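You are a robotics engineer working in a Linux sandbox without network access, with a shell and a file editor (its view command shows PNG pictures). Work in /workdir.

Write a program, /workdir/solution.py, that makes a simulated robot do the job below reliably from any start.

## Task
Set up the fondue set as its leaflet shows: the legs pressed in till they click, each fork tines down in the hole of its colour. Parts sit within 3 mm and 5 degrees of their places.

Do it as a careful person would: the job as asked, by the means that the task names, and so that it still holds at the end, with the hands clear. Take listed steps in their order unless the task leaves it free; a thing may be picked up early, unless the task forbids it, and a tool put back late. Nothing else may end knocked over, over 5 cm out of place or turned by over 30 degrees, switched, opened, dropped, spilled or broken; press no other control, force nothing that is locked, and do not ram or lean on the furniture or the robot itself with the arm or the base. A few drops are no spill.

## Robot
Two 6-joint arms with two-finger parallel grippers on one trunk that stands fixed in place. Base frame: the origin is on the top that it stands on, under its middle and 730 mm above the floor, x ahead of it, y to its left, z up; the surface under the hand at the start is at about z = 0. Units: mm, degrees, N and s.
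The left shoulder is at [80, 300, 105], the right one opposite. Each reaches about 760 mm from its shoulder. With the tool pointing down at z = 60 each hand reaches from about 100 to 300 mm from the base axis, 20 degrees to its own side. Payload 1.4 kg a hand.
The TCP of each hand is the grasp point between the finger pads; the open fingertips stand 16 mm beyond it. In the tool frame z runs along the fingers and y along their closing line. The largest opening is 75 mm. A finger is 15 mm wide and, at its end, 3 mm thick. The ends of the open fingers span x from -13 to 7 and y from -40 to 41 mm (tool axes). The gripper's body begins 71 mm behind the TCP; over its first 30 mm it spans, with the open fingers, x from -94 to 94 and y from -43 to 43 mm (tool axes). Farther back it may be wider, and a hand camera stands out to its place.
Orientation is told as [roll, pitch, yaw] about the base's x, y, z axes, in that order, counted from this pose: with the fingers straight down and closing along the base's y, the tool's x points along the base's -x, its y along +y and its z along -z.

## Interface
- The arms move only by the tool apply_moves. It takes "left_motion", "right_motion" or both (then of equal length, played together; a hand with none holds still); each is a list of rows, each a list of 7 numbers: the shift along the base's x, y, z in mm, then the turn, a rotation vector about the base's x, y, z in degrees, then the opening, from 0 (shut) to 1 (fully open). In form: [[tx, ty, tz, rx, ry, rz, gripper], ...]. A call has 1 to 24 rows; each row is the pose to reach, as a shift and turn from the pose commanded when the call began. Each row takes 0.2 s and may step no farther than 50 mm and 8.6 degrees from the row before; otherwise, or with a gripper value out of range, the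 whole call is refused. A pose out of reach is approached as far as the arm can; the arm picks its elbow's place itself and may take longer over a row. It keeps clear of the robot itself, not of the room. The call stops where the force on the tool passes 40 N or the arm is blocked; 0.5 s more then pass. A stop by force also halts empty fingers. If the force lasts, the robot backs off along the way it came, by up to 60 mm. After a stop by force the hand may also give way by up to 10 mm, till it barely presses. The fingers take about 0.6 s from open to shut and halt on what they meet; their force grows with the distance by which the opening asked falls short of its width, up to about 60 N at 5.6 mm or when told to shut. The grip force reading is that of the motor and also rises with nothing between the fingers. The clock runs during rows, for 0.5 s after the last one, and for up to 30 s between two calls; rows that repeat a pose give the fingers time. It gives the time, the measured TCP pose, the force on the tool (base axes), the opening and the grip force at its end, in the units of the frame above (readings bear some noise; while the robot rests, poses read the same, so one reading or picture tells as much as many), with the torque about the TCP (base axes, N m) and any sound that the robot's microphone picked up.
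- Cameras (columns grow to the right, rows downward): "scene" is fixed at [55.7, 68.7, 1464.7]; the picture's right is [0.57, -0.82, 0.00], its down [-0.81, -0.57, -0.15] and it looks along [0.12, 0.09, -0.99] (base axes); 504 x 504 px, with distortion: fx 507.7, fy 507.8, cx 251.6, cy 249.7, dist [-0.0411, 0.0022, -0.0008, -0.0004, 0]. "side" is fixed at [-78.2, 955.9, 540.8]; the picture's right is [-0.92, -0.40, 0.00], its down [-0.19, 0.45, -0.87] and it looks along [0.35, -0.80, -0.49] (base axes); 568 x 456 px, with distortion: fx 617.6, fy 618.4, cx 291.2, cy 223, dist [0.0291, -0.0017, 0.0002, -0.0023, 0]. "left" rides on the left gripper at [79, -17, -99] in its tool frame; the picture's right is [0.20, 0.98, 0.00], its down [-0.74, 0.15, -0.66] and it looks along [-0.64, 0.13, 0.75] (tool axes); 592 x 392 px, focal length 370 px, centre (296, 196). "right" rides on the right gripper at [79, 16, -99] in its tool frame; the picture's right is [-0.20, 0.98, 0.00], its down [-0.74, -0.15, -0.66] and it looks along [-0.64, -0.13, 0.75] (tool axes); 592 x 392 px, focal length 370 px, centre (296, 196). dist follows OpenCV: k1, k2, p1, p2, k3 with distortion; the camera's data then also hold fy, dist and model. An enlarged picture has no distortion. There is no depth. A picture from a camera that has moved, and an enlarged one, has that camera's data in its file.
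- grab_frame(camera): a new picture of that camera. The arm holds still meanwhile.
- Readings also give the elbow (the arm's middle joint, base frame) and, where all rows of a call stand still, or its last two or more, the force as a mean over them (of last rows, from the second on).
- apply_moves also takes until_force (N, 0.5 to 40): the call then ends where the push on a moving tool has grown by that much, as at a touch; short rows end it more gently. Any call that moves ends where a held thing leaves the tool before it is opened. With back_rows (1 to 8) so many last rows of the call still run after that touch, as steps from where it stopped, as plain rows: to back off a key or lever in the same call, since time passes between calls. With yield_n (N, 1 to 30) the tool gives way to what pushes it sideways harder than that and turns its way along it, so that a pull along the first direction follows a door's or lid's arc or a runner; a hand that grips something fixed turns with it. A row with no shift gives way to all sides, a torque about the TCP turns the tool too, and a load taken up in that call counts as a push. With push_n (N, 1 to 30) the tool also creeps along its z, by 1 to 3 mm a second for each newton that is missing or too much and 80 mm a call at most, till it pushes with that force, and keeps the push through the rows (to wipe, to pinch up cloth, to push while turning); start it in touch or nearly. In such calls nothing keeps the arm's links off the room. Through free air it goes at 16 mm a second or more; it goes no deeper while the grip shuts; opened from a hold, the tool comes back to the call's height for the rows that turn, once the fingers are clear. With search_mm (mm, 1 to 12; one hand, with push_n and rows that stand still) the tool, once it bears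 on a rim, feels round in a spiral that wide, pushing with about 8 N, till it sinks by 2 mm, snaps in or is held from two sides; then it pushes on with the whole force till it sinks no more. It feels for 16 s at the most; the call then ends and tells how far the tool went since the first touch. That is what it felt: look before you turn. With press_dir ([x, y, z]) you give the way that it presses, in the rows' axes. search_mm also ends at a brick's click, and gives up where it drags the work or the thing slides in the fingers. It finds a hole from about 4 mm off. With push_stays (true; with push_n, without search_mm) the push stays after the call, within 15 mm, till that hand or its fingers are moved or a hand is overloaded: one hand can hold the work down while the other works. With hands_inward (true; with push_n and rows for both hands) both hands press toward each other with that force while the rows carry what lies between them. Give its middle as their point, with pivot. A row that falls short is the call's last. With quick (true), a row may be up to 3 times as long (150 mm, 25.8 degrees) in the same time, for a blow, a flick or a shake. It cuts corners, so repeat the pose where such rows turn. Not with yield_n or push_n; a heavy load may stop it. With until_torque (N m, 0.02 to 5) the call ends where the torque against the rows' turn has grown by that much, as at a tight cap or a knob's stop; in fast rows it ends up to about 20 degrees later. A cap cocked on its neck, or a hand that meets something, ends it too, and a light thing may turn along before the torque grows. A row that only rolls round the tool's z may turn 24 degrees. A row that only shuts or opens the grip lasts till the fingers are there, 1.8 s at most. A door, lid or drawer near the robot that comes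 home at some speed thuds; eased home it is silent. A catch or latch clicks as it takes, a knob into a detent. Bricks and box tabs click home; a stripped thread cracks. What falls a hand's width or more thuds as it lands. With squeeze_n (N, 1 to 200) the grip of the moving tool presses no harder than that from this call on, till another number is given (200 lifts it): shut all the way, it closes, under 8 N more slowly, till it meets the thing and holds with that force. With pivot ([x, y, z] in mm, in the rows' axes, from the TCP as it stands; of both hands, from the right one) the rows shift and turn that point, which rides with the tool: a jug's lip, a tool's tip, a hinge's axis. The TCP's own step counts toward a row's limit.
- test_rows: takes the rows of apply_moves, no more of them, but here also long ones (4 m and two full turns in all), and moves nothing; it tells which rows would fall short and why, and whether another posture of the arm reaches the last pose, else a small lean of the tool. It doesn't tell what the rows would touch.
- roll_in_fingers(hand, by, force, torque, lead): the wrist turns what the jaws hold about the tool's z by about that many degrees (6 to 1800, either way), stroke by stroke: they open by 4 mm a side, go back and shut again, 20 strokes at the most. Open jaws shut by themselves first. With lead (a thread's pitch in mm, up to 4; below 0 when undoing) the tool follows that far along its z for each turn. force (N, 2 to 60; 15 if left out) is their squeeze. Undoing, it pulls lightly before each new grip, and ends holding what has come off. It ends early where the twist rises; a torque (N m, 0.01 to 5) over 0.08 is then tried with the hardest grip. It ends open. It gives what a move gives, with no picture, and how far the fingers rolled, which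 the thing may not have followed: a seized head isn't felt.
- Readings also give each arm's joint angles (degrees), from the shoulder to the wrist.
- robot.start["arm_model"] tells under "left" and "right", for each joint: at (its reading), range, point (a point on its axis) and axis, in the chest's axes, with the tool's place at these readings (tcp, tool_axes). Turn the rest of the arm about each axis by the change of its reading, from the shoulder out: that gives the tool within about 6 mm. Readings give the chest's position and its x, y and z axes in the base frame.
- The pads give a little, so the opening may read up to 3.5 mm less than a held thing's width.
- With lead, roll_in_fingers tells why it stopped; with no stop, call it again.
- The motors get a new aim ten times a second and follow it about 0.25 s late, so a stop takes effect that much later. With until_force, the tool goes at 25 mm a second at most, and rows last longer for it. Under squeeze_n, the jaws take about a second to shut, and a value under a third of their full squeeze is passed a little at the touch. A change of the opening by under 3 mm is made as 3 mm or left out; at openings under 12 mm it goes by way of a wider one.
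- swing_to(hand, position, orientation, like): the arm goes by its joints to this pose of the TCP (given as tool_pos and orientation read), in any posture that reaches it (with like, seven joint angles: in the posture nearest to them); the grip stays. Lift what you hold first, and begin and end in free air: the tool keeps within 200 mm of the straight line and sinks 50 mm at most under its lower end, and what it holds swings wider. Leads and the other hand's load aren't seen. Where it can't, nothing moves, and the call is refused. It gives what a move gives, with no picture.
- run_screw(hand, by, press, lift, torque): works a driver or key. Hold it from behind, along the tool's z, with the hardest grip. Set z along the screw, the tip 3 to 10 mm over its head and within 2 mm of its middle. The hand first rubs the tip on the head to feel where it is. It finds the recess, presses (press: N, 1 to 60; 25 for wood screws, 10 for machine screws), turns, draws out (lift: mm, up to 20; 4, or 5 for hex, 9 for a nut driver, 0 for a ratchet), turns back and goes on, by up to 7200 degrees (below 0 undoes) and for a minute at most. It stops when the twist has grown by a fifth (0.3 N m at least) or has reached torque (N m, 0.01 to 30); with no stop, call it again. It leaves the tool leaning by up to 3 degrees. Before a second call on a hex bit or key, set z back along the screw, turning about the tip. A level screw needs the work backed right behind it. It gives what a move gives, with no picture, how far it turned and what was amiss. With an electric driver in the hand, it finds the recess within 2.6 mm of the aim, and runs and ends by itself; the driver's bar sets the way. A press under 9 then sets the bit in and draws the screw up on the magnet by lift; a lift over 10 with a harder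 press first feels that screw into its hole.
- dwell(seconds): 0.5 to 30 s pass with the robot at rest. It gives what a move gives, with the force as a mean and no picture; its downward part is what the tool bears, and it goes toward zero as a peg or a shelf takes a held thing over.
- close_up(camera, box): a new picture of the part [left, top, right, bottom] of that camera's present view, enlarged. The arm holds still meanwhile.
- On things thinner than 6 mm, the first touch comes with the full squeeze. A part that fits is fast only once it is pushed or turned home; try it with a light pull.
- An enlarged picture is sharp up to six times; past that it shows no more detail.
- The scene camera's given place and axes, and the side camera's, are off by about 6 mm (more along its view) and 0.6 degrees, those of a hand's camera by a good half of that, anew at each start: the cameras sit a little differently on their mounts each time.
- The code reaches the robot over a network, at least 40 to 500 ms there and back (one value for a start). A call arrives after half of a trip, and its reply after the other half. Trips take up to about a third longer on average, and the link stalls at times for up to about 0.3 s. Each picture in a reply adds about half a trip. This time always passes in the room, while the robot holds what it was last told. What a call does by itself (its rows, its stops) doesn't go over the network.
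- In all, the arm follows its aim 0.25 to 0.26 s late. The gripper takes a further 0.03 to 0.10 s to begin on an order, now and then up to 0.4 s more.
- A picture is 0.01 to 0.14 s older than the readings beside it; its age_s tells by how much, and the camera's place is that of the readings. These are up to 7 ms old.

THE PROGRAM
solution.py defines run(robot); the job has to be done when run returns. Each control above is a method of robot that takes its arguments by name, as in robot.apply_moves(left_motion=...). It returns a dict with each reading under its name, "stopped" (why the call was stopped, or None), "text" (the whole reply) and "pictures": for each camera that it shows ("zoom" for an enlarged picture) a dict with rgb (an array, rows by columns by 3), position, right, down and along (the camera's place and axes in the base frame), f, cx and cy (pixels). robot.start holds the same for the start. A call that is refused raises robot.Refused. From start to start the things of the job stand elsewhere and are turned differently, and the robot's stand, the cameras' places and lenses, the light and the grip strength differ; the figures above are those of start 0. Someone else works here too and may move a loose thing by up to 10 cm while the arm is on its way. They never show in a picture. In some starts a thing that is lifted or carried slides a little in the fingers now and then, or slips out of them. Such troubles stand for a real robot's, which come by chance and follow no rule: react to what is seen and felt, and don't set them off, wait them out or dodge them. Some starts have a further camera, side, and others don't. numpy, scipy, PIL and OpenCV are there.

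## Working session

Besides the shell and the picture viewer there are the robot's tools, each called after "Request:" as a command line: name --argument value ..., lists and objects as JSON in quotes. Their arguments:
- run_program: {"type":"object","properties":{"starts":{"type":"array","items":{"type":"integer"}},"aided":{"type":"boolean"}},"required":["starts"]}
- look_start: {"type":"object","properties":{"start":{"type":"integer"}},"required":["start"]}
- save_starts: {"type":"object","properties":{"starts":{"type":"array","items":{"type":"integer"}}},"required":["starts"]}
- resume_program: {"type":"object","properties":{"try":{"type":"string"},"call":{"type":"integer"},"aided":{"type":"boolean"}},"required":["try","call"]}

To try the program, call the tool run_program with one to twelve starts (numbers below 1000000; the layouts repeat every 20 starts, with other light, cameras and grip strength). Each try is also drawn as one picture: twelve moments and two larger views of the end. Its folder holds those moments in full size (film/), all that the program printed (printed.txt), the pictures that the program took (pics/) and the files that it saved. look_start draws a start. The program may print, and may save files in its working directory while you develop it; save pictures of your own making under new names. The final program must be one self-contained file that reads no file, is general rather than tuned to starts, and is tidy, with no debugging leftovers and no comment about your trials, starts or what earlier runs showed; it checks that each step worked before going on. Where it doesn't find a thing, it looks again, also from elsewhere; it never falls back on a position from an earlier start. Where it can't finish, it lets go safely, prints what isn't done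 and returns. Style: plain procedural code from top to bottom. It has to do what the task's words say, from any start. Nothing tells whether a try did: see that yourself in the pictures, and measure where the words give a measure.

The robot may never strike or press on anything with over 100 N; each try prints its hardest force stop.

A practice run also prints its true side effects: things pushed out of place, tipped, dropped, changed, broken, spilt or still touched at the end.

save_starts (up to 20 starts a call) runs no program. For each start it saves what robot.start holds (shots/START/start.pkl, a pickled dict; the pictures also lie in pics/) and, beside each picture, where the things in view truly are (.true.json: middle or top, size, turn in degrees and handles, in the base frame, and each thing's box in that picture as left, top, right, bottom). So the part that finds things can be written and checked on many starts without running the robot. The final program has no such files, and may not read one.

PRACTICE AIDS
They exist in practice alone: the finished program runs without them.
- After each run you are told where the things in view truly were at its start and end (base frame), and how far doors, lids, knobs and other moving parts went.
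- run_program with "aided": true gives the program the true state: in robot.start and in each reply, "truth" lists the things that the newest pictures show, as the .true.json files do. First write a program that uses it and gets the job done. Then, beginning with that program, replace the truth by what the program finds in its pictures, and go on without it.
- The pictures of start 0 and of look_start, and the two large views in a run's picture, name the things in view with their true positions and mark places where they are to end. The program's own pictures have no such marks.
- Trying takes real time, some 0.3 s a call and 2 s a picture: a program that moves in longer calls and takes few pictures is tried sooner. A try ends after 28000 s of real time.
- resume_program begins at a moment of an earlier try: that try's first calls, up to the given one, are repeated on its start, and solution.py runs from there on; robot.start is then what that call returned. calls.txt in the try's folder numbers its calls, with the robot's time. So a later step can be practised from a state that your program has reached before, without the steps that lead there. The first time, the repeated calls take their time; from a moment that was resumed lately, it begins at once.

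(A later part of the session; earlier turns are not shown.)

```bash
cd /workdir && python3 - <<'E'
import glob,re,numpy as np
V=[]
for d in sorted(glob.glob('runs/01[89]_*')+glob.glob('runs/02*')):
    last=None
    for l in open(d+'/notes.txt'):
        m=re.match(r'\[(\d+)\] part \w+ fork 2 \S+ \S+ \[(.*?)\] \[(.*?)\]',l)
        m=re.match(r'\[(\d+)\] in place\? (\w+) fork \[(.*?)\] \[(.*?)\]',l)
        if m:
            a,b=np.fromstring(m[3],sep=' '),np.fromstring(m[4],sep=' ')
            if np.abs(a).max()<12:
                c=[np.hypot(*(a[:2]+s*40*np.radians([b[1],-b[0]]))) for s in (1,-1)]
                V.append((np.hypot(*a[:2]),np.hypot(*b[:2]),a[2],max(c),d[5:],m[1]))
A=np.array([v[:4] for v in V]);print(len(A),np.percentile(A,[5,50,90,97,100],axis=0).round(2))
print([(v[4],v[5],round(v[0],1),round(v[1],1)) for v in V if v[3]>3.1])
E
```

```text
84 [[ 2.39  0.09 -1.77  2.52]
 [ 2.65  0.35 -1.1   2.86]
 [ 2.86  1.08 -0.55  3.51]
 [ 2.98  1.68 -0.38  3.98]
 [ 3.3   2.12 -0.17  4.69]]
[('018_start61', '412', np.float64(2.7), np.float64(1.2)), ('018_start61', '554', np.float64(3.0), np.float64(1.1)), ('018_start63', '483', np.float64(2.7), np.float64(1.7)), ('018_start67', '436', np.float64(2.8), np.float64(0.4)), ('018_start68', '453', np.float64(2.9), np.float64(0.3)), ('019_start73', '362', np.float64(3.3), np.float64(2.0)), ('019_start74', '575', np.float64(3.1), np.float64(1.3)), ('019_start79', '470', np.float64(2.8), np.float64(0.9)), ('019_start80', '518', np.float64(2.9), np.float64(0.4)), ('020_start81', '411', np.float64(2.9), np.float64(0.7)), ('020_start81', '494', np.float64(2.9), np.float64(1.1)), ('020_start81', '572', np.float64(2.7), np.float64(0.8)), ('020_start88', '349', np.float64(2.8), np.float64(1.6)), ('020_start90', '322', np.float64(2.8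), np.float64(2.1)), ('020_start91', '568', np.float64(2.9), np.float64(1.4)), ('020_start91', '659', np.float64(2.7), np.float64(0.7))]
```

```bash
cd /workdir && wc -l src/*.py && cat mk.sh && cat src/a_core.py
```

```text
  277 src/a_core.py
  240 src/b_vision.py
  138 src/c_parts.py
  179 src/d_plan.py
  240 src/e_look.py
  185 src/f_find.py
  240 src/g_steps.py
  100 src/h_job.py
   45 src/z_dev.py
 1644 total
#!/bin/bash
cd /workdir; cat src/[a-x]_*.py "$@" src/z_dev.py > solution.py && python3 -m py_compile solution.py && wc -l solution.py
python3 chk.py
from functools import partial

import cv2
import numpy as np
from scipy.ndimage import map_coordinates
from scipy.optimize import least_squares
from scipy.spatial.transform import Rotation

# ------------------------------------------------------------------ geometry

DOWN = np.diag([-1.0, 1.0, -1.0, 1.0])
UP = np.array([0.0, 0.0, 1.0])


class Failed(Exception):
    """A step did not work; the message says why."""


def frame(place=(0, 0, 0), turn=(0, 0, 0)):
    """Pose(s) from a place and a rotation vector in degrees."""
    place, turn = np.broadcast_arrays(np.asarray(place, float), np.asarray(turn, float))
    pose = np.tile(np.eye(4), place.shape[:-1] + (1, 1))
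    pose[..., :3, :3] = Rotation.from_rotvec(turn.reshape(-1, 3) * np.pi / 180).as_matrix().reshape(turn.shape + (3,))
    pose[..., :3, 3] = place
    return pose


def about(axis, degrees):
    """Rotation(s) about the x, y or z axis."""
    return frame(turn=np.multiply.outer(degrees, np.eye(3)['xyz'.index(axis)]))


def tilt(yaw, pitch=0, roll=0):
    """The tool pointing down, leant forward by `pitch` and turned by `yaw`."""
    return about('z', yaw) @ about('y', -np.asarray(pitch)) @ about('x', roll) @ DOWN


def nudge(six):
    return frame(six[..., :3], six[..., 3:])


def six_of(pose):
    turn = Rotation.from_matrix(pose[..., :3, :3]).as_rotvec(degrees=True)
    return np.concatenate([pose[..., :3, 3], turn], -1)


def inverse(pose):
    return np.linalg.inv(pose)


def carry(pose, points):
    """Points moved by a pose, or by each of several poses."""
    return np.asarray(points, float) @ np.swapaxes(pose[..., :3, :3], -1, -2) + pose[..., None, :3, 3]


def raised(pose, height):
    return frame([0, 0, height]) @ pose


def length(vectors):
    return np.linalg.norm(vectors, axis=-1)


def unit(vectors):
    return vectors / (length(vectors)[..., None] + 1e-12)


def heading(vector):
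    return np.degrees(np.arctan2(vector[1], vector[0]))


def angle(a, b):
    return np.degrees(np.arccos(np.clip((unit(a) * unit(b)).sum(-1), -1, 1)))


def swung(pose, axis, direction):
    """The pose turned the shortest way, about its origin, till one of its axes has that direction."""
    turn = unit(np.cross(pose[:3, axis], direction)) * angle(pose[:3, axis], direction)
    return frame(pose[:3, 3], turn) @ frame(-pose[:3, 3]) @ pose


def circle(radius, z=0.0, count=16):
    a = np.linspace(0, 2 * np.pi, count, endpoint=False)
    return np.stack([radius * np.cos(a), radius * np.sin(a), np.full(count, float(z))], 1)


def grid(*axes):
    return np.stack(np.meshgrid(*axes, indexing='ij'), -1).reshape(-1, len(axes)).astype(float)


# ------------------------------------------------------------------ the arm's model

JOINTS = [0, 1, 3, 4, 5, 6]
# What is calibrated, with its expected size: joint zeros, the arm's mount, the camera's mount.
FIT_SPREAD = np.array([2, 1, 1, 4, 4, 4, 12, 12, 8, 0.6, 0.6, 0.01, 3, 3, 5, 0.3, 0.3, 0.3])


def read_tool(reply, hand):
    turn = Rotation.from_euler('xyz', reply[hand + '_orientation'], degrees=True).as_rotvec(degrees=True)
    return frame(reply[hand + '_tool_pos'], turn) @ DOWN


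def read_camera(picture):
    axes = np.array([picture['right'], picture['down'], picture['along']]).T
    return frame(picture['position'], Rotation.from_matrix(axes).as_rotvec(degrees=True))


def describe_arm(robot, hand):
    """Link lengths, limits and present state of one arm."""
    model = robot.start['arm_model'][hand]
    chest = np.array(robot.start['chest position'])
    points, axes = np.array(model['point'])[JOINTS] + chest, np.array(model['axis'])[JOINTS]
    angles = np.array(model['at'])[JOINTS]
    wrist = points[5] + axes[5] * (axes[5] @ (points[4] - points[5]))
    forearm = points[3] - points[2]
    tool = read_tool(robot.start, hand)
    camera = inverse(tool) @ read_camera(robot.start['pictures'][hand])
    camera[:3, 3] = [79, 16.4 * np.sign(camera[1, 3]), -100.3]
    crank, limits = angle(forearm, UP) - angles[1] - angles[2], np.array(model['range'], float)[JOINTS]
    limits[2, 0] = max(limits[2, 0], 6 - crank)
    return {
        'robot': robot, 'hand': hand, 'sign': np.sign(axes[0, 2]),
        'foot': np.array([*points[0, :2], 0]), 'shoulder': (length((points[1] - points[0])[:2]), points[1, 2]),
        'links': (length(points[2] - points[1]), length(forearm), length(wrist - points[3])),
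        'crank': crank, 'limits': limits, 'wrist': np.array(model['tool_axes']) @ (wrist - chest - model['tcp']),
        'camera': camera, 'fit': np.zeros(len(FIT_SPREAD)),
        'command': tool, 'reading': tool, 'reply': robot.start, 'opening': 75.0, 'holds': None, 'held': None,
        'seen': None, 'lifted': tool, 'slid': False, 'lost': False, 'clicked': False}


def link_points(arm, q):
    """Shoulder, elbow and the two wrist joints for joint angles q."""
    azimuth = np.radians(arm['sign'] * q[..., 0])
    slopes = np.radians([q[..., 1], q[..., 1] + q[..., 2] + arm['crank'], q[..., 1:4].sum(-1)])
    radius, z = (np.full(azimuth.shape, v) for v in arm['shoulder'])
    points = []
    for link, slope in zip((0, *arm['links']), (0, *slopes)):
        radius, z = radius + link * np.sin(slope), z + link * np.cos(slope)
        points.append(arm['foot'] + np.stack([radius * np.cos(azimuth), radius * np.sin(azimuth), z], -1))
    return np.stack(points, -2)


def forward(arm, q):
    sign = arm['sign']
    return (frame(link_points(arm, q)[..., 3, :]) @ about('z', sign * q[..., 0]) @ about('y', q[..., 1:4].sum(-1) - 180)
            @ about('x', sign * (90 - q[..., 4])) @ about('z', -sign * q[..., 5]) @ DOWN @ frame(-arm['wrist']))


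def backward(arm, tool):
    """Joint angles for tool pose(s); the elbow's angle is out of range where it can't reach."""
    upper, fore, short = arm['links']
    wrist = carry(tool, [arm['wrist']])[..., 0, :] - arm['foot']
    azimuth = np.degrees(np.arctan2(wrist[..., 1], wrist[..., 0]))
    rest = (about('z', -azimuth) @ tool @ DOWN)[..., :3, :3]
    pitch = np.arctan2(rest[..., 0, 2], rest[..., 2, 2])
    swing = np.degrees(np.arcsin(np.clip(rest[..., 1, 2], -1, 1)))
    roll = np.degrees(np.arctan2(rest[..., 1, 0], rest[..., 1, 1]))
    out = length(wrist[..., :2]) + short * np.sin(pitch) - arm['shoulder'][0]
    high = wrist[..., 2] + short * np.cos(pitch) - arm['shoulder'][1]
    cosine = (out ** 2 + high ** 2 - upper ** 2 - fore ** 2) / (2 * upper * fore)
    bend = np.arccos(np.clip(cosine, -1, 1))
    lean = np.degrees(np.arctan2(out, high) - np.arctan2(fore * np.sin(bend), upper + fore * np.cos(bend)))
    elbow = np.degrees(bend) - arm['crank']
    sign = arm['sign']
    return np.stack([sign * azimuth, lean, elbow, np.degrees(pitch) + 180 - lean - elbow,
                     90 + sign * swing, -sign * roll], -1)


def mount(arm, fit):
    return frame(arm['foot']) @ nudge(fit[6:12]) @ frame(-arm['foot'])


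def true_tool(arm, q, fit=None):
    """Where the tool truly is when the motors read q."""
    fit = arm['fit'] if fit is None else fit
    return mount(arm, fit) @ forward(arm, q + fit[:6])


def hand_camera(arm, fit=None):
    """The hand camera's true pose in the tool's frame."""
    return arm['camera'] @ nudge((arm['fit'] if fit is None else fit)[12:])


def motor_angles(arm, tool):
    return backward(arm, inverse(mount(arm, arm['fit'])) @ tool) - arm['fit'][:6]


def joint_room(arm, q):
    """Degrees left to the nearest joint limit."""
    return np.minimum(q - arm['limits'][:, 0], arm['limits'][:, 1] - q).min(-1)


def angles_now(arm):
    return backward(arm, arm['reading'])


def tool_now(arm):
    return true_tool(arm, angles_now(arm))


def width_now(arm):
    return arm['reply'][arm['hand'] + '_width']


def tool_aim(arm):
    return true_tool(arm, backward(arm, arm['command']))


# ------------------------------------------------------------------ moving

def play(arm, angles):
    """Send the arm through these motor angles, one a row."""
    hand, poses = arm['hand'], forward(arm, np.array(angles))
    for first in range(0, len(poses), 24):
        part = poses[first:first + 24]
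        turns = six_of(part @ inverse(arm['command']))[:, 3:]
        rows = np.c_[part[:, :3, 3] - arm['command'][:3, 3], turns, np.full(len(part), arm['opening'] / 75)]
        try:
            reply = arm['robot'].apply_moves(**{hand + '_motion': rows.tolist()})
        except arm['robot'].Refused as why:
            raise Failed(f'a move was refused ({why})')
        arm.update(reply=reply, reading=read_tool(reply, hand), command=part[-1])
        note('play', hand, len(part), reply['clock'], 'at', tool_now(arm)[:3, 3], 'lag', arm['reading'][:3, 3] - part[-1][:3, 3], 'F', reply[hand + '_contact_force'], 'w', reply[hand + '_width'], reply[hand + '_grasp_force'], extra(reply))  # dbg
        arm['clicked'] |= any(word in str(reply.get('heard')) for word in ('snap', 'click'))
        stopped = reply['stopped'] or 'out of reach' in reply['text']
        if stopped:
            arm['command'] = arm['reading']
        if arm['holds'] and arm['opening'] == 0 and width_now(arm) < PARTS[arm['holds']]['width'] * 0.4:
            name, arm['holds'], arm['lost'] = arm['holds'], None, True
            raise Failed(f'the {name} slipped out of the fingers')
        if stopped:
            raise Failed('the arm was stopped on its way')


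def paced(arm, dense, speed):
    """Rows along a dense list of motor angles: about `speed` mm a row at most, easing in and out."""
    poses = forward(arm, dense)
    steps = six_of(inverse(poses[:-1]) @ poses[1:])
    joint_steps = np.abs(np.diff(dense, axis=0)).max(1)
    cost = np.max([length(steps[:, :3]) / speed, length(steps[:, 3:]) / 6.5, joint_steps / 9], 0)
    cost = np.r_[0, np.cumsum(cost + 1e-9)]
    count = int(cost[-1] * 1.15) + 2
    rate = np.minimum(np.minimum(np.arange(1, count + 1), np.arange(count, 0, -1)) / 2, 1)
    marks = np.cumsum(rate) / rate.sum() * cost[-1]
    return np.stack([np.interp(marks, cost, joint) for joint in dense.T], 1)


def straight(start, end, count=24):
    """Poses along a straight line."""
    share = np.linspace(0, 1, count)[:, None]
    return start @ nudge(share * six_of(inverse(start) @ end))


def glide(arm, tool, speed):
    """Move the tool along a straight line."""
    dense = motor_angles(arm, straight(tool_aim(arm), tool))
    if joint_room(arm, dense[1:]).min() < min(0.3, joint_room(arm, dense[0]) - 0.1):
        raise Failed('a straight move is out of reach')
    play(arm, paced(arm, dense, speed))


def above(arm, tool, most):
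    """The tool pose raised by `most`, or by as much of that as the arm can reach."""
    poses = frame(np.outer(np.linspace(0, most, 13), UP)) @ tool
    return poses[np.flatnonzero(joint_room(arm, motor_angles(arm, poses)) > 0.6).max(initial=0)]


def rebase(arm):
    """In free air: count most of the gap between command and reading as lasting, so that the next move makes up for it."""
    gap = six_of(inverse(arm['command']) @ arm['reading'])
    arm['command'] = arm['command'] @ nudge(gap * (1 - 0.4 / max(length(gap[:3]), 1)))


def set_opening(arm, opening):
    arm['opening'] = float(opening)
    play(arm, [backward(arm, arm['command'])] * 2)
    return width_now(arm)
```

```bash
cd /workdir && cat src/g_steps.py
```

```text
# ------------------------------------------------------------------ taking and placing

def levelled(job, name, pose):
    """The pose without a tilt that is too small to be told from none, and not sunk into the board."""
    axis, middle = np.abs(pose[2, :3]).argmax(), frame(UP * PARTS[name]['middle'])
    upright = UP * np.sign(pose[2, axis])
    if angle(pose[:3, axis], upright) < 7.5:
        pose = swung(pose @ middle, axis, upright) @ inverse(middle)
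    under = [TABLE, *put_at(job['board'], SURROUNDINGS[:1])]
    return raised(pose, max(-gaps_to(under, carry(pose, surface_points(PARTS[name]['solids']))).min(), 0))


def leaving_merits(job, name, places):
    """For each of the part's grasps, how well it serves at the best of some places."""
    return np.max([grasp_merits(job, name, place, True)[1].max(0) for place in places], 0)


def choose_grasp(job, name, places):
    """The grasp that serves best both where the part is and at one of `places`, as a tool pose in the part's frame."""
    tools, taking = grasp_merits(job, name, job['things'][name], False)
    leaving = leaving_merits(job, name, places)
    least = np.minimum(taking, leaving)
    value = np.where(least > 0, least + 0.3 * (taking + leaving) - [cost for _, cost in PARTS[name]['grasps']], -9)
    best = np.unravel_index(value.argmax(), value.shape)
    note('grasp', name, [int(b) for b in best], taking[best], leaving[best[1]])  # dbg
    return inverse(job['things'][name]) @ tools[best] if value[best] > -9 else None


def choose_place(job, name, places):
    """Which of `places`, and how turned, the hand reaches best with the part as it holds it."""
    arm, part = job['arms'][0], PARTS[name]
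    places = (np.array(places)[:, None] @ part['spins']).reshape(-1, 4, 4)
    value = merit(arm, raised(places, 2.5) @ inverse(arm['held']), obstacles(job, arm), part['width'] + 8, part['entry'] + 20)
    note('place', name, len(places), value.max(), six_of(places[value.argmax()]))  # dbg
    return places[value.argmax()] if value.max() > 0 else None


def stopovers(job, name, places):
    """Poses on free spots of the board from which one grasp brings the part to one of `places`."""
    part, spots, found = PARTS[name], table_spots(job, 20), []
    spots, leaving = spots[spots[:, 2] == BOARD_TOP], leaving_merits(job, name, places)
    for rest in part['rests']:
        for turn in resting(part, rest, range(0, 360, 20) if rest[0] == 90 else [0]):
            points = carry(frame(spots) @ turn, surface_points(part['solids']))
            inside = -gaps_to(put_at(job['board'], SURROUNDINGS[:1]), points * [1, 1, 0] - UP * 20).max(1)
            room = np.minimum(gaps_to(set_solids(job, name) + job['rests'], points, 45.0).min(1), inside * 2)
            for best in np.argsort(np.abs(length(spots - job['arms'][0]['foot']) - 280) / 8 - room)[:8:3]:
                pose = frame(spots[best]) @ turn
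                if room[best] > 15 and np.minimum(grasp_merits(job, name, pose, False)[1], leaving).max() > 0.4:
                    found.append(pose)
    return found


def shortest_way(job, name, choose, least_stops=0):
    """What `choose` picks for the part's place or else for a stopover on the way there, and the number of stopovers."""
    places = [raised(goal_of(job, name), PARTS[name].get('let_go', 0))]
    if name == 'lid':  # it has to go over the cup and the tin, which have some play
        places[0][:2, 3] += 0.6 * (job['things']['tin'] - goal_of(job, 'tin'))[:2, 3]
    for stops in range(3):
        chosen = choose(job, name, places) if places and stops >= least_stops else None
        if chosen is not None:
            return chosen, stops
        places = places and stopovers(job, name, places)
    raise Failed(f'there is no way to bring the {name} to its place')


def close_in(job, name, grasp):
    """Bring the open fingers round a part, checking on the way that it is still there."""
    arm, part = job['arms'][0], PARTS[name]
    arm['opening'] = part['opening']
    travel(job, arm, above(arm, job['things'][name] @ grasp, part['rise'] + 15))
    for height in (part['rise'] - 15, 0):
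        pose = part_in(job, [hand_view(arm)], name, job['things'][name], [6, 6, 4, 0.4, 0.4, 0.5])
        if pose is None:
            raise Failed(f'the {name} is no longer where it was')
        job['things'][name] = pose
        rebase(arm)
        glide(arm, raised(pose @ grasp, height), 8)
    if length((tool_now(arm) - pose @ grasp)[:3, 3]) > 4.5:
        raise Failed(f"the fingers don't get round the {name}")


def take(job, name, grasp):
    arm, part = job['arms'][0], PARTS[name]
    close_in(job, name, grasp)
    job['upset'].add(name)
    if abs(set_opening(arm, 0) + 1.5 - part['width']) > 3.5:
        raise Failed(f"the fingers didn't shut on the {name}")
    held = inverse(tool_now(arm)) @ job['things'].pop(name)
    held = frame([0, -(held @ grasp)[1, 3], 0]) @ held
    arm.update(holds=name, slid=False, held=held, seen=held)
    glide(arm, above(arm, tool_aim(arm), part['rise']), 10)
    rebase(arm)
    arm['lifted'] = tool_now(arm)
    check_grip(job, arm, fresh=True)


def turned_like(name, goal, pose):
    """The place `goal`, turned about its own axis as near to `pose` as the part's symmetry allows."""
    turn = heading((inverse(goal) @ pose)[:2, 0])
    return goal @ about('z', turn if PARTS[name]['spins'] is ROUND else 180 * round(turn / 180))


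def bring(arm, place, height):
    """Move the held part straight to that height over a place. Returns how it then stands to the place."""
    glide(arm, raised(place, height) @ inverse(arm['held']), 5)
    note('bring', height, six_of(inverse(place) @ tool_now(arm) @ arm['held']))  # dbg
    return six_of(frame(-place[:3, 3]) @ tool_now(arm) @ arm['held'] @ inverse(place) @ frame(place[:3, 3]))


def settle(arm, place, height):
    """Bring the held part to that height over a place, making up for what the arm falls short."""
    for _ in range(5):
        rebase(arm)
        off = bring(arm, place, height)
        if length(off[:2]) < 0.7 and length(off[3:]) < 1:
            break


def aim(job, place):
    """Bring the held part right over its place in the set. Returns that place as this arm has to go for it."""
    arm = job['arms'][0]
    name, entry = arm['holds'], PARTS[arm['holds']]['entry']
    bring(arm, place, entry + 8)
    view = hand_view(arm) if PARTS[name]['kind'] == 'leg' else check_grip(job, arm)
    corrected = name != 'pot' and angle(view['tool'][:3, 2], -UP) < 48 and anchored(job, view, 1)
    watched = (arm['slid'] or not corrected) and watch_grip(job)
    if corrected and not watched:
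        place = view['pose'] @ inverse(corrected['pose']) @ place
    place = turned_like(name, place, tool_now(arm) @ arm['held'])
    settle(arm, place, entry + 3)
    return place


def held_up(arm):
    """How far the hand is held above its command, which tells how hard it presses."""
    return (tool_now(arm) - tool_aim(arm))[2, 3]


def press(job, name, tool):
    """Push a leg down, harder step by step, till it clicks."""
    arm = job['arms'][0]
    for depth in range(6, 31, 4):
        glide(arm, raised(tool, -depth), 5)
        if arm['clicked'] or held_up(arm) > 11:
            break
    if not arm['clicked']:
        raise Failed(f"the {name} doesn't click")
    job['clicked'].add(name)


def draw_back(arm, opening):
    """Stop pressing, open the fingers and draw them off the part."""
    if held_up(arm) > 4:
        glide(arm, raised(tool_now(arm), -1.5), 6)
    arm['holds'] = None
    set_opening(arm, opening)
    tool = tool_aim(arm)
    glide(arm, frame(-tool[:3, 2] * 42) @ tool if angle(tool[:3, 2], -UP) > 48 else above(arm, tool, 42), 10)
    rebase(arm)


def let_go(job):
    arm = job['arms'][0]
    name = arm['holds']
    job['things'][name] = tool_now(arm) @ arm['held']
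    side(job, job['things'][name][:3, 3] + [0, 0, PARTS[name]['entry']])  # dbg
    draw_back(arm, PARTS[name]['width'] + (22 if name == 'pot' else 10))


def stand_fork(job, place):
    """Set down a fork that hangs in its hole. Let go upright it would topple, so it is left leaning toward the hand,
    with its tines at the hole's far side, and then nudged up a little farther each time till it is seen to stay."""
    arm, helper = job['arms']
    name, tool = arm['holds'], place @ inverse(arm['held'])
    way = np.sign(tool[:3, 2] @ place[:3, 0])
    fingertip = carry(inverse(arm['seen']), [[FINGER[-1, 1], 0, 16], [FINGER[-1, 2], 0, 16]])
    fingertip = fingertip[np.argmax(way * fingertip[:, 0])]
    leaning = place @ frame([way * HOLE_PLAY, 0, 0], [0, -way * 3, 0])
    bring(arm, place, 12)
    settle(arm, leaning, 6)
    if bring(arm, leaning, -1.5)[2] > 3.5:
        raise Failed(f"the {name} doesn't go down")
    let_go(job)
    set_opening(arm, 0)
    back = frame(place[:3, :3] @ ([-way * 32, 0, 166] - fingertip)) @ tool
    glide(arm, back, 8)
    tools, shown = set_viewpoints(job, helper, name, leaning)
    sights = unit((tools @ hand_camera(helper) - place)[:, :3, 3])
    travel(job, helper, tools[np.abs(sights @ place[:3, 0]).argmin()])
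    for push in np.arange(23, 35, 0.6):
        glide(arm, frame(place[:3, 0] * way * push) @ back, 5)
        note('pushed', push, (tool_now(arm) - back)[:3, 3] @ place[:3, :3] * [way, 1, 1])  # dbg
        glide(arm, back, 8)
        view = hand_view(helper, shown)
        pose = part_in(job, [anchored(job, view, 2) or view], name, leaning, [3, 2, 3, 1.5, 6, 3], leaning)
        note('stays?', pose is not None and 90 - angle(pose[:3, 2], way * place[:3, 0]), sights @ place[:3, 0])  # dbg
        if pose is None or angle(pose[:3, 2], way * place[:3, 0]) < 93.5:
            break
    job['things'][name] = place


def leave(job, place, in_set):
    """Put the held part down: in its place in the set, or on a free spot."""
    arm = job['arms'][0]
    name, part = arm['holds'], PARTS[arm['holds']]
    travel(job, arm, above(arm, place @ inverse(arm['held']), part['entry'] + 22))
    if part['kind'] != 'leg':
        check_grip(job, arm)
    if in_set:
        place = aim(job, place)
        side(job, place[:3, 3] + [0, 0, part['entry']])  # dbg
        rebase(arm)
        arm.update(slid=True, clicked=False)
        if bring(arm, place, part['entry'] - 7)[2] > part['entry'] - 4.3:
            raise Failed(f"the {name} doesn't go in")
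    if in_set and part['kind'] == 'fork':
        stand_fork(job, place)
        return
    if in_set and part['kind'] == 'leg':
        press(job, name, place @ inverse(arm['held']))
    elif bring(arm, place, -4 if name == 'pot' else -2)[2] > 3.5:
        raise Failed(f"the {name} doesn't go down")
    elif in_set and 'let_go' in part:
        settle(arm, place, -1)
    let_go(job)


def press_leg(job, name):
    """Press a leg that stands loose in its socket home, with the fingertips on its shoulder."""
    arm, pose = job['arms'][0], job['things'][name]
    grasp = np.array([tool for tool, _ in grasps([0, 0, 84], (0, 8, -8, 15), range(0, 360, 20))])
    grasp = grasp[merit(arm, pose @ grasp, obstacles(job, arm, name), 16, 40).argmax()]
    close_in(job, name, grasp)
    set_opening(arm, 6)
    arm['clicked'] = False
    press(job, name, raised(tool_aim(arm), -4))
    draw_back(arm, 20)
```

```bash
cd /workdir && cat src/h_job.py src/z_dev.py; cat ed.py
```

```text
# ------------------------------------------------------------------ the job

def misfit(job, name):
    """How far the part was last seen from its place, in mm and in degrees."""
    pose, entry = job['things'][name], [[0, 0, PARTS[name]['entry']]]
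    goal = turned_like(name, goal_of(job, name), pose)
    turn = length(six_of(inverse(goal) @ pose)[3:]) if name == 'pot' else angle(pose[:3, 2], goal[:3, 2])
    note('in place?', name, carry(pose, entry)[0] - carry(goal, entry)[0], six_of(inverse(goal) @ pose)[3:])  # dbg
    return length(carry(pose, entry) - carry(goal, entry))[0], turn


def back_off(job):
    """After a step has failed: rise clear of what the hand may touch, keeping hold of a part that is still in it."""
    arm = job['arms'][0]
    park(job, job['arms'][1], 0)
    if not arm['holds'] and arm['opening'] < 12:
        set_opening(arm, min(width_now(arm) + 14, 75))
    points = np.vstack([carry(tool_now(arm), hand_balls(arm, arm['opening'])[:, :3])]
                       + [surface_points([part]) for part in load_solids(arm)])
    if gaps_to([TABLE, *set_solids(job)], points).min() < 25:
        glide(arm, above(arm, tool_now(arm), 55), 10)
    rebase(arm)
    if arm['holds'] and PARTS[arm['holds']]['kind'] == 'leg':
        travel(job, arm, arm['lifted'])  # a dark leg can't be made out against the dark base
        check_grip(job, arm)


def set_in(job, name):
    """Bring one part to its place, and look that it is there."""
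    arm, kind, failed, troubles, misses, looks = job['arms'][0], PARTS[name]['kind'], False, [], 0, 0
    for _ in range(16):
        try:
            if failed:
                failed = False
                back_off(job)
            if name in job['clicked']:
                job['things'][name] = goal_of(job, name)
                return
            if not arm['holds']:
                if not locate(job, name):
                    break
                off, turn = misfit(job, name)
                most_off, most_turn = PARTS[name].get('within', (3, 5))
                looks += off < 8
                if kind == 'leg' and off < 8 and turn < 15:
                    press_leg(job, name)
                    continue
                if off < most_off and turn < most_turn or looks > 3 and off < most_off + 1.5 and turn < 4.6:
                    return
                if kind == 'fork' and looks > 5 and off < 8:
                    print(f'The {name} is in its hole, but leans by {turn:.0f} degrees.')
                    return
                job['things'][name] = levelled(job, name, job['things'][name])
                take(job, name, shortest_way(job, name, choose_grasp)[0])
                misses = 0
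            misses += 1
            place, stops = shortest_way(job, name, choose_place, least_stops=int(misses % 4 == 0))
            leave(job, place, in_set=stops == 0)
        except Failed as why:
            print(f'{name}: {why}')
            note('FAILED', name, why)  # dbg
            failed, troubles = True, [*troubles, str(why)]
            if troubles[-3:] == [str(why)] * 3 and name in job['things'] and not near_goal(job, name, job['things'][name]):
                dismiss(job, name, job['things'][name])
                troubles = []
            if arm['lost']:
                job['last'][name], arm['lost'] = tool_now(arm)[:3, 3], False
    raise Failed(f"the {name} couldn't be set in its place")


def clear_hands(job):
    """Put down what the hand still holds, and draw both arms in."""
    arm = job['arms'][0]
    if arm['holds']:
        back_off(job)
        leave(job, shortest_way(job, arm['holds'], choose_place, least_stops=1)[0], in_set=False)
    for arm in job['arms'][::-1]:
        park(job, arm, 0)


def run(robot):
    job, left = None, list(PARTS)
    try:
        job = survey(robot, [describe_arm(robot, hand) for hand in ('left', 'right')])
        DEV['job'] = job  # dbg
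        for name in PARTS:
            set_in(job, name)
            left.remove(name)
            print('ok', name, DEV['n'], job['arms'][0]['reply']['clock'], end='; ')  # dbg
    except Failed as why:
        print(f'Stopped: {why}. Not done: {", ".join(left)}.')
    try:
        if job:
            clear_hands(job)
    except Failed as why:
        print(f"The hands couldn't be drawn clear: {why}.")
    if not left:
        print('The fondue set is set up.')


# ---- development harness
import pickle as _pickle, traceback as _tb
np.set_printoptions(precision=2, suppress=True, linewidth=200)
DEV = {'log': [], 'notes': [], 'marks': [], 'n': 0}
def note(*a):
    s = ' '.join(('%.2f' % x) if isinstance(x, (float, np.floating)) else str(x) for x in a)
    DEV['notes'].append('[%d] %s' % (DEV['n'], s))
    if DEV.get('echo'): print(DEV['notes'][-1])
def extra(reply):
    return ' | '.join(l for l in reply['text'].split('\n') if not l.startswith(('left_', 'right_', 'chest', 'clock', 'left joints', 'right joints', 'truth')))[:400]
def mark(name, data):
    DEV['marks'].append((DEV['n'], name, data))
class Spy:
    def __init__(s, robot):
        s.robot, s.start, s.Refused = robot, robot.start, robot.Refused
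        s.keep('start', {}, robot.start)
    def keep(s, name, kw, r):
        r = dict(r)
        r['pictures'] = {c: {k: (cv2.imencode('.png', v[:, :, ::-1])[1] if k == 'rgb' else v) for k, v in p.items()} for c, p in r.get('pictures', {}).items()}
        r['kw'] = kw
        DEV['log'].append((name, r))
    def __getattr__(s, name):
        def call(**kw):
            r = getattr(s.robot, name)(**kw)
            DEV['n'] += 1
            s.keep(name, kw, r)
            if 'truth' in r: DEV['truth'] = r['truth']
            return r
        return call
_run = run
def run(robot):
    try:
        _run(Spy(robot))
    except Exception:
        t = _tb.format_exc(); print(t[-900:]); note(t)
    if not DEV.get('replay'):
        _pickle.dump(DEV['log'], open('log.pkl', 'wb'))
        _pickle.dump(DEV['marks'], open('marks.pkl', 'wb'))
        open('notes.txt', 'w').write('\n'.join(DEV['notes']) + '\n')
def side(job, place, size=45):
    robot = job['robot']
    if 'side' in robot.start['pictures']:
        take_picture(robot, 'side', zoom_box(robot, 'side', read_camera(robot.start['pictures']['side']), grid([-size, size], [-size, size], [-size, size]) + place))
def sub(f,a,b,n=1):
    s=open('src/'+f).read(); assert s.count(a)>=1,(f,a); open('src/'+f,'w').write(s.replace(a,b) if n==0 else s.replace(a,b,n))
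def cut(f,a,b,new):
    s=open('src/'+f).read(); i=s.index(a); j=s.index(b,i) if b else len(s); open('src/'+f,'w').write(s[:i]+new+s[j:])
```

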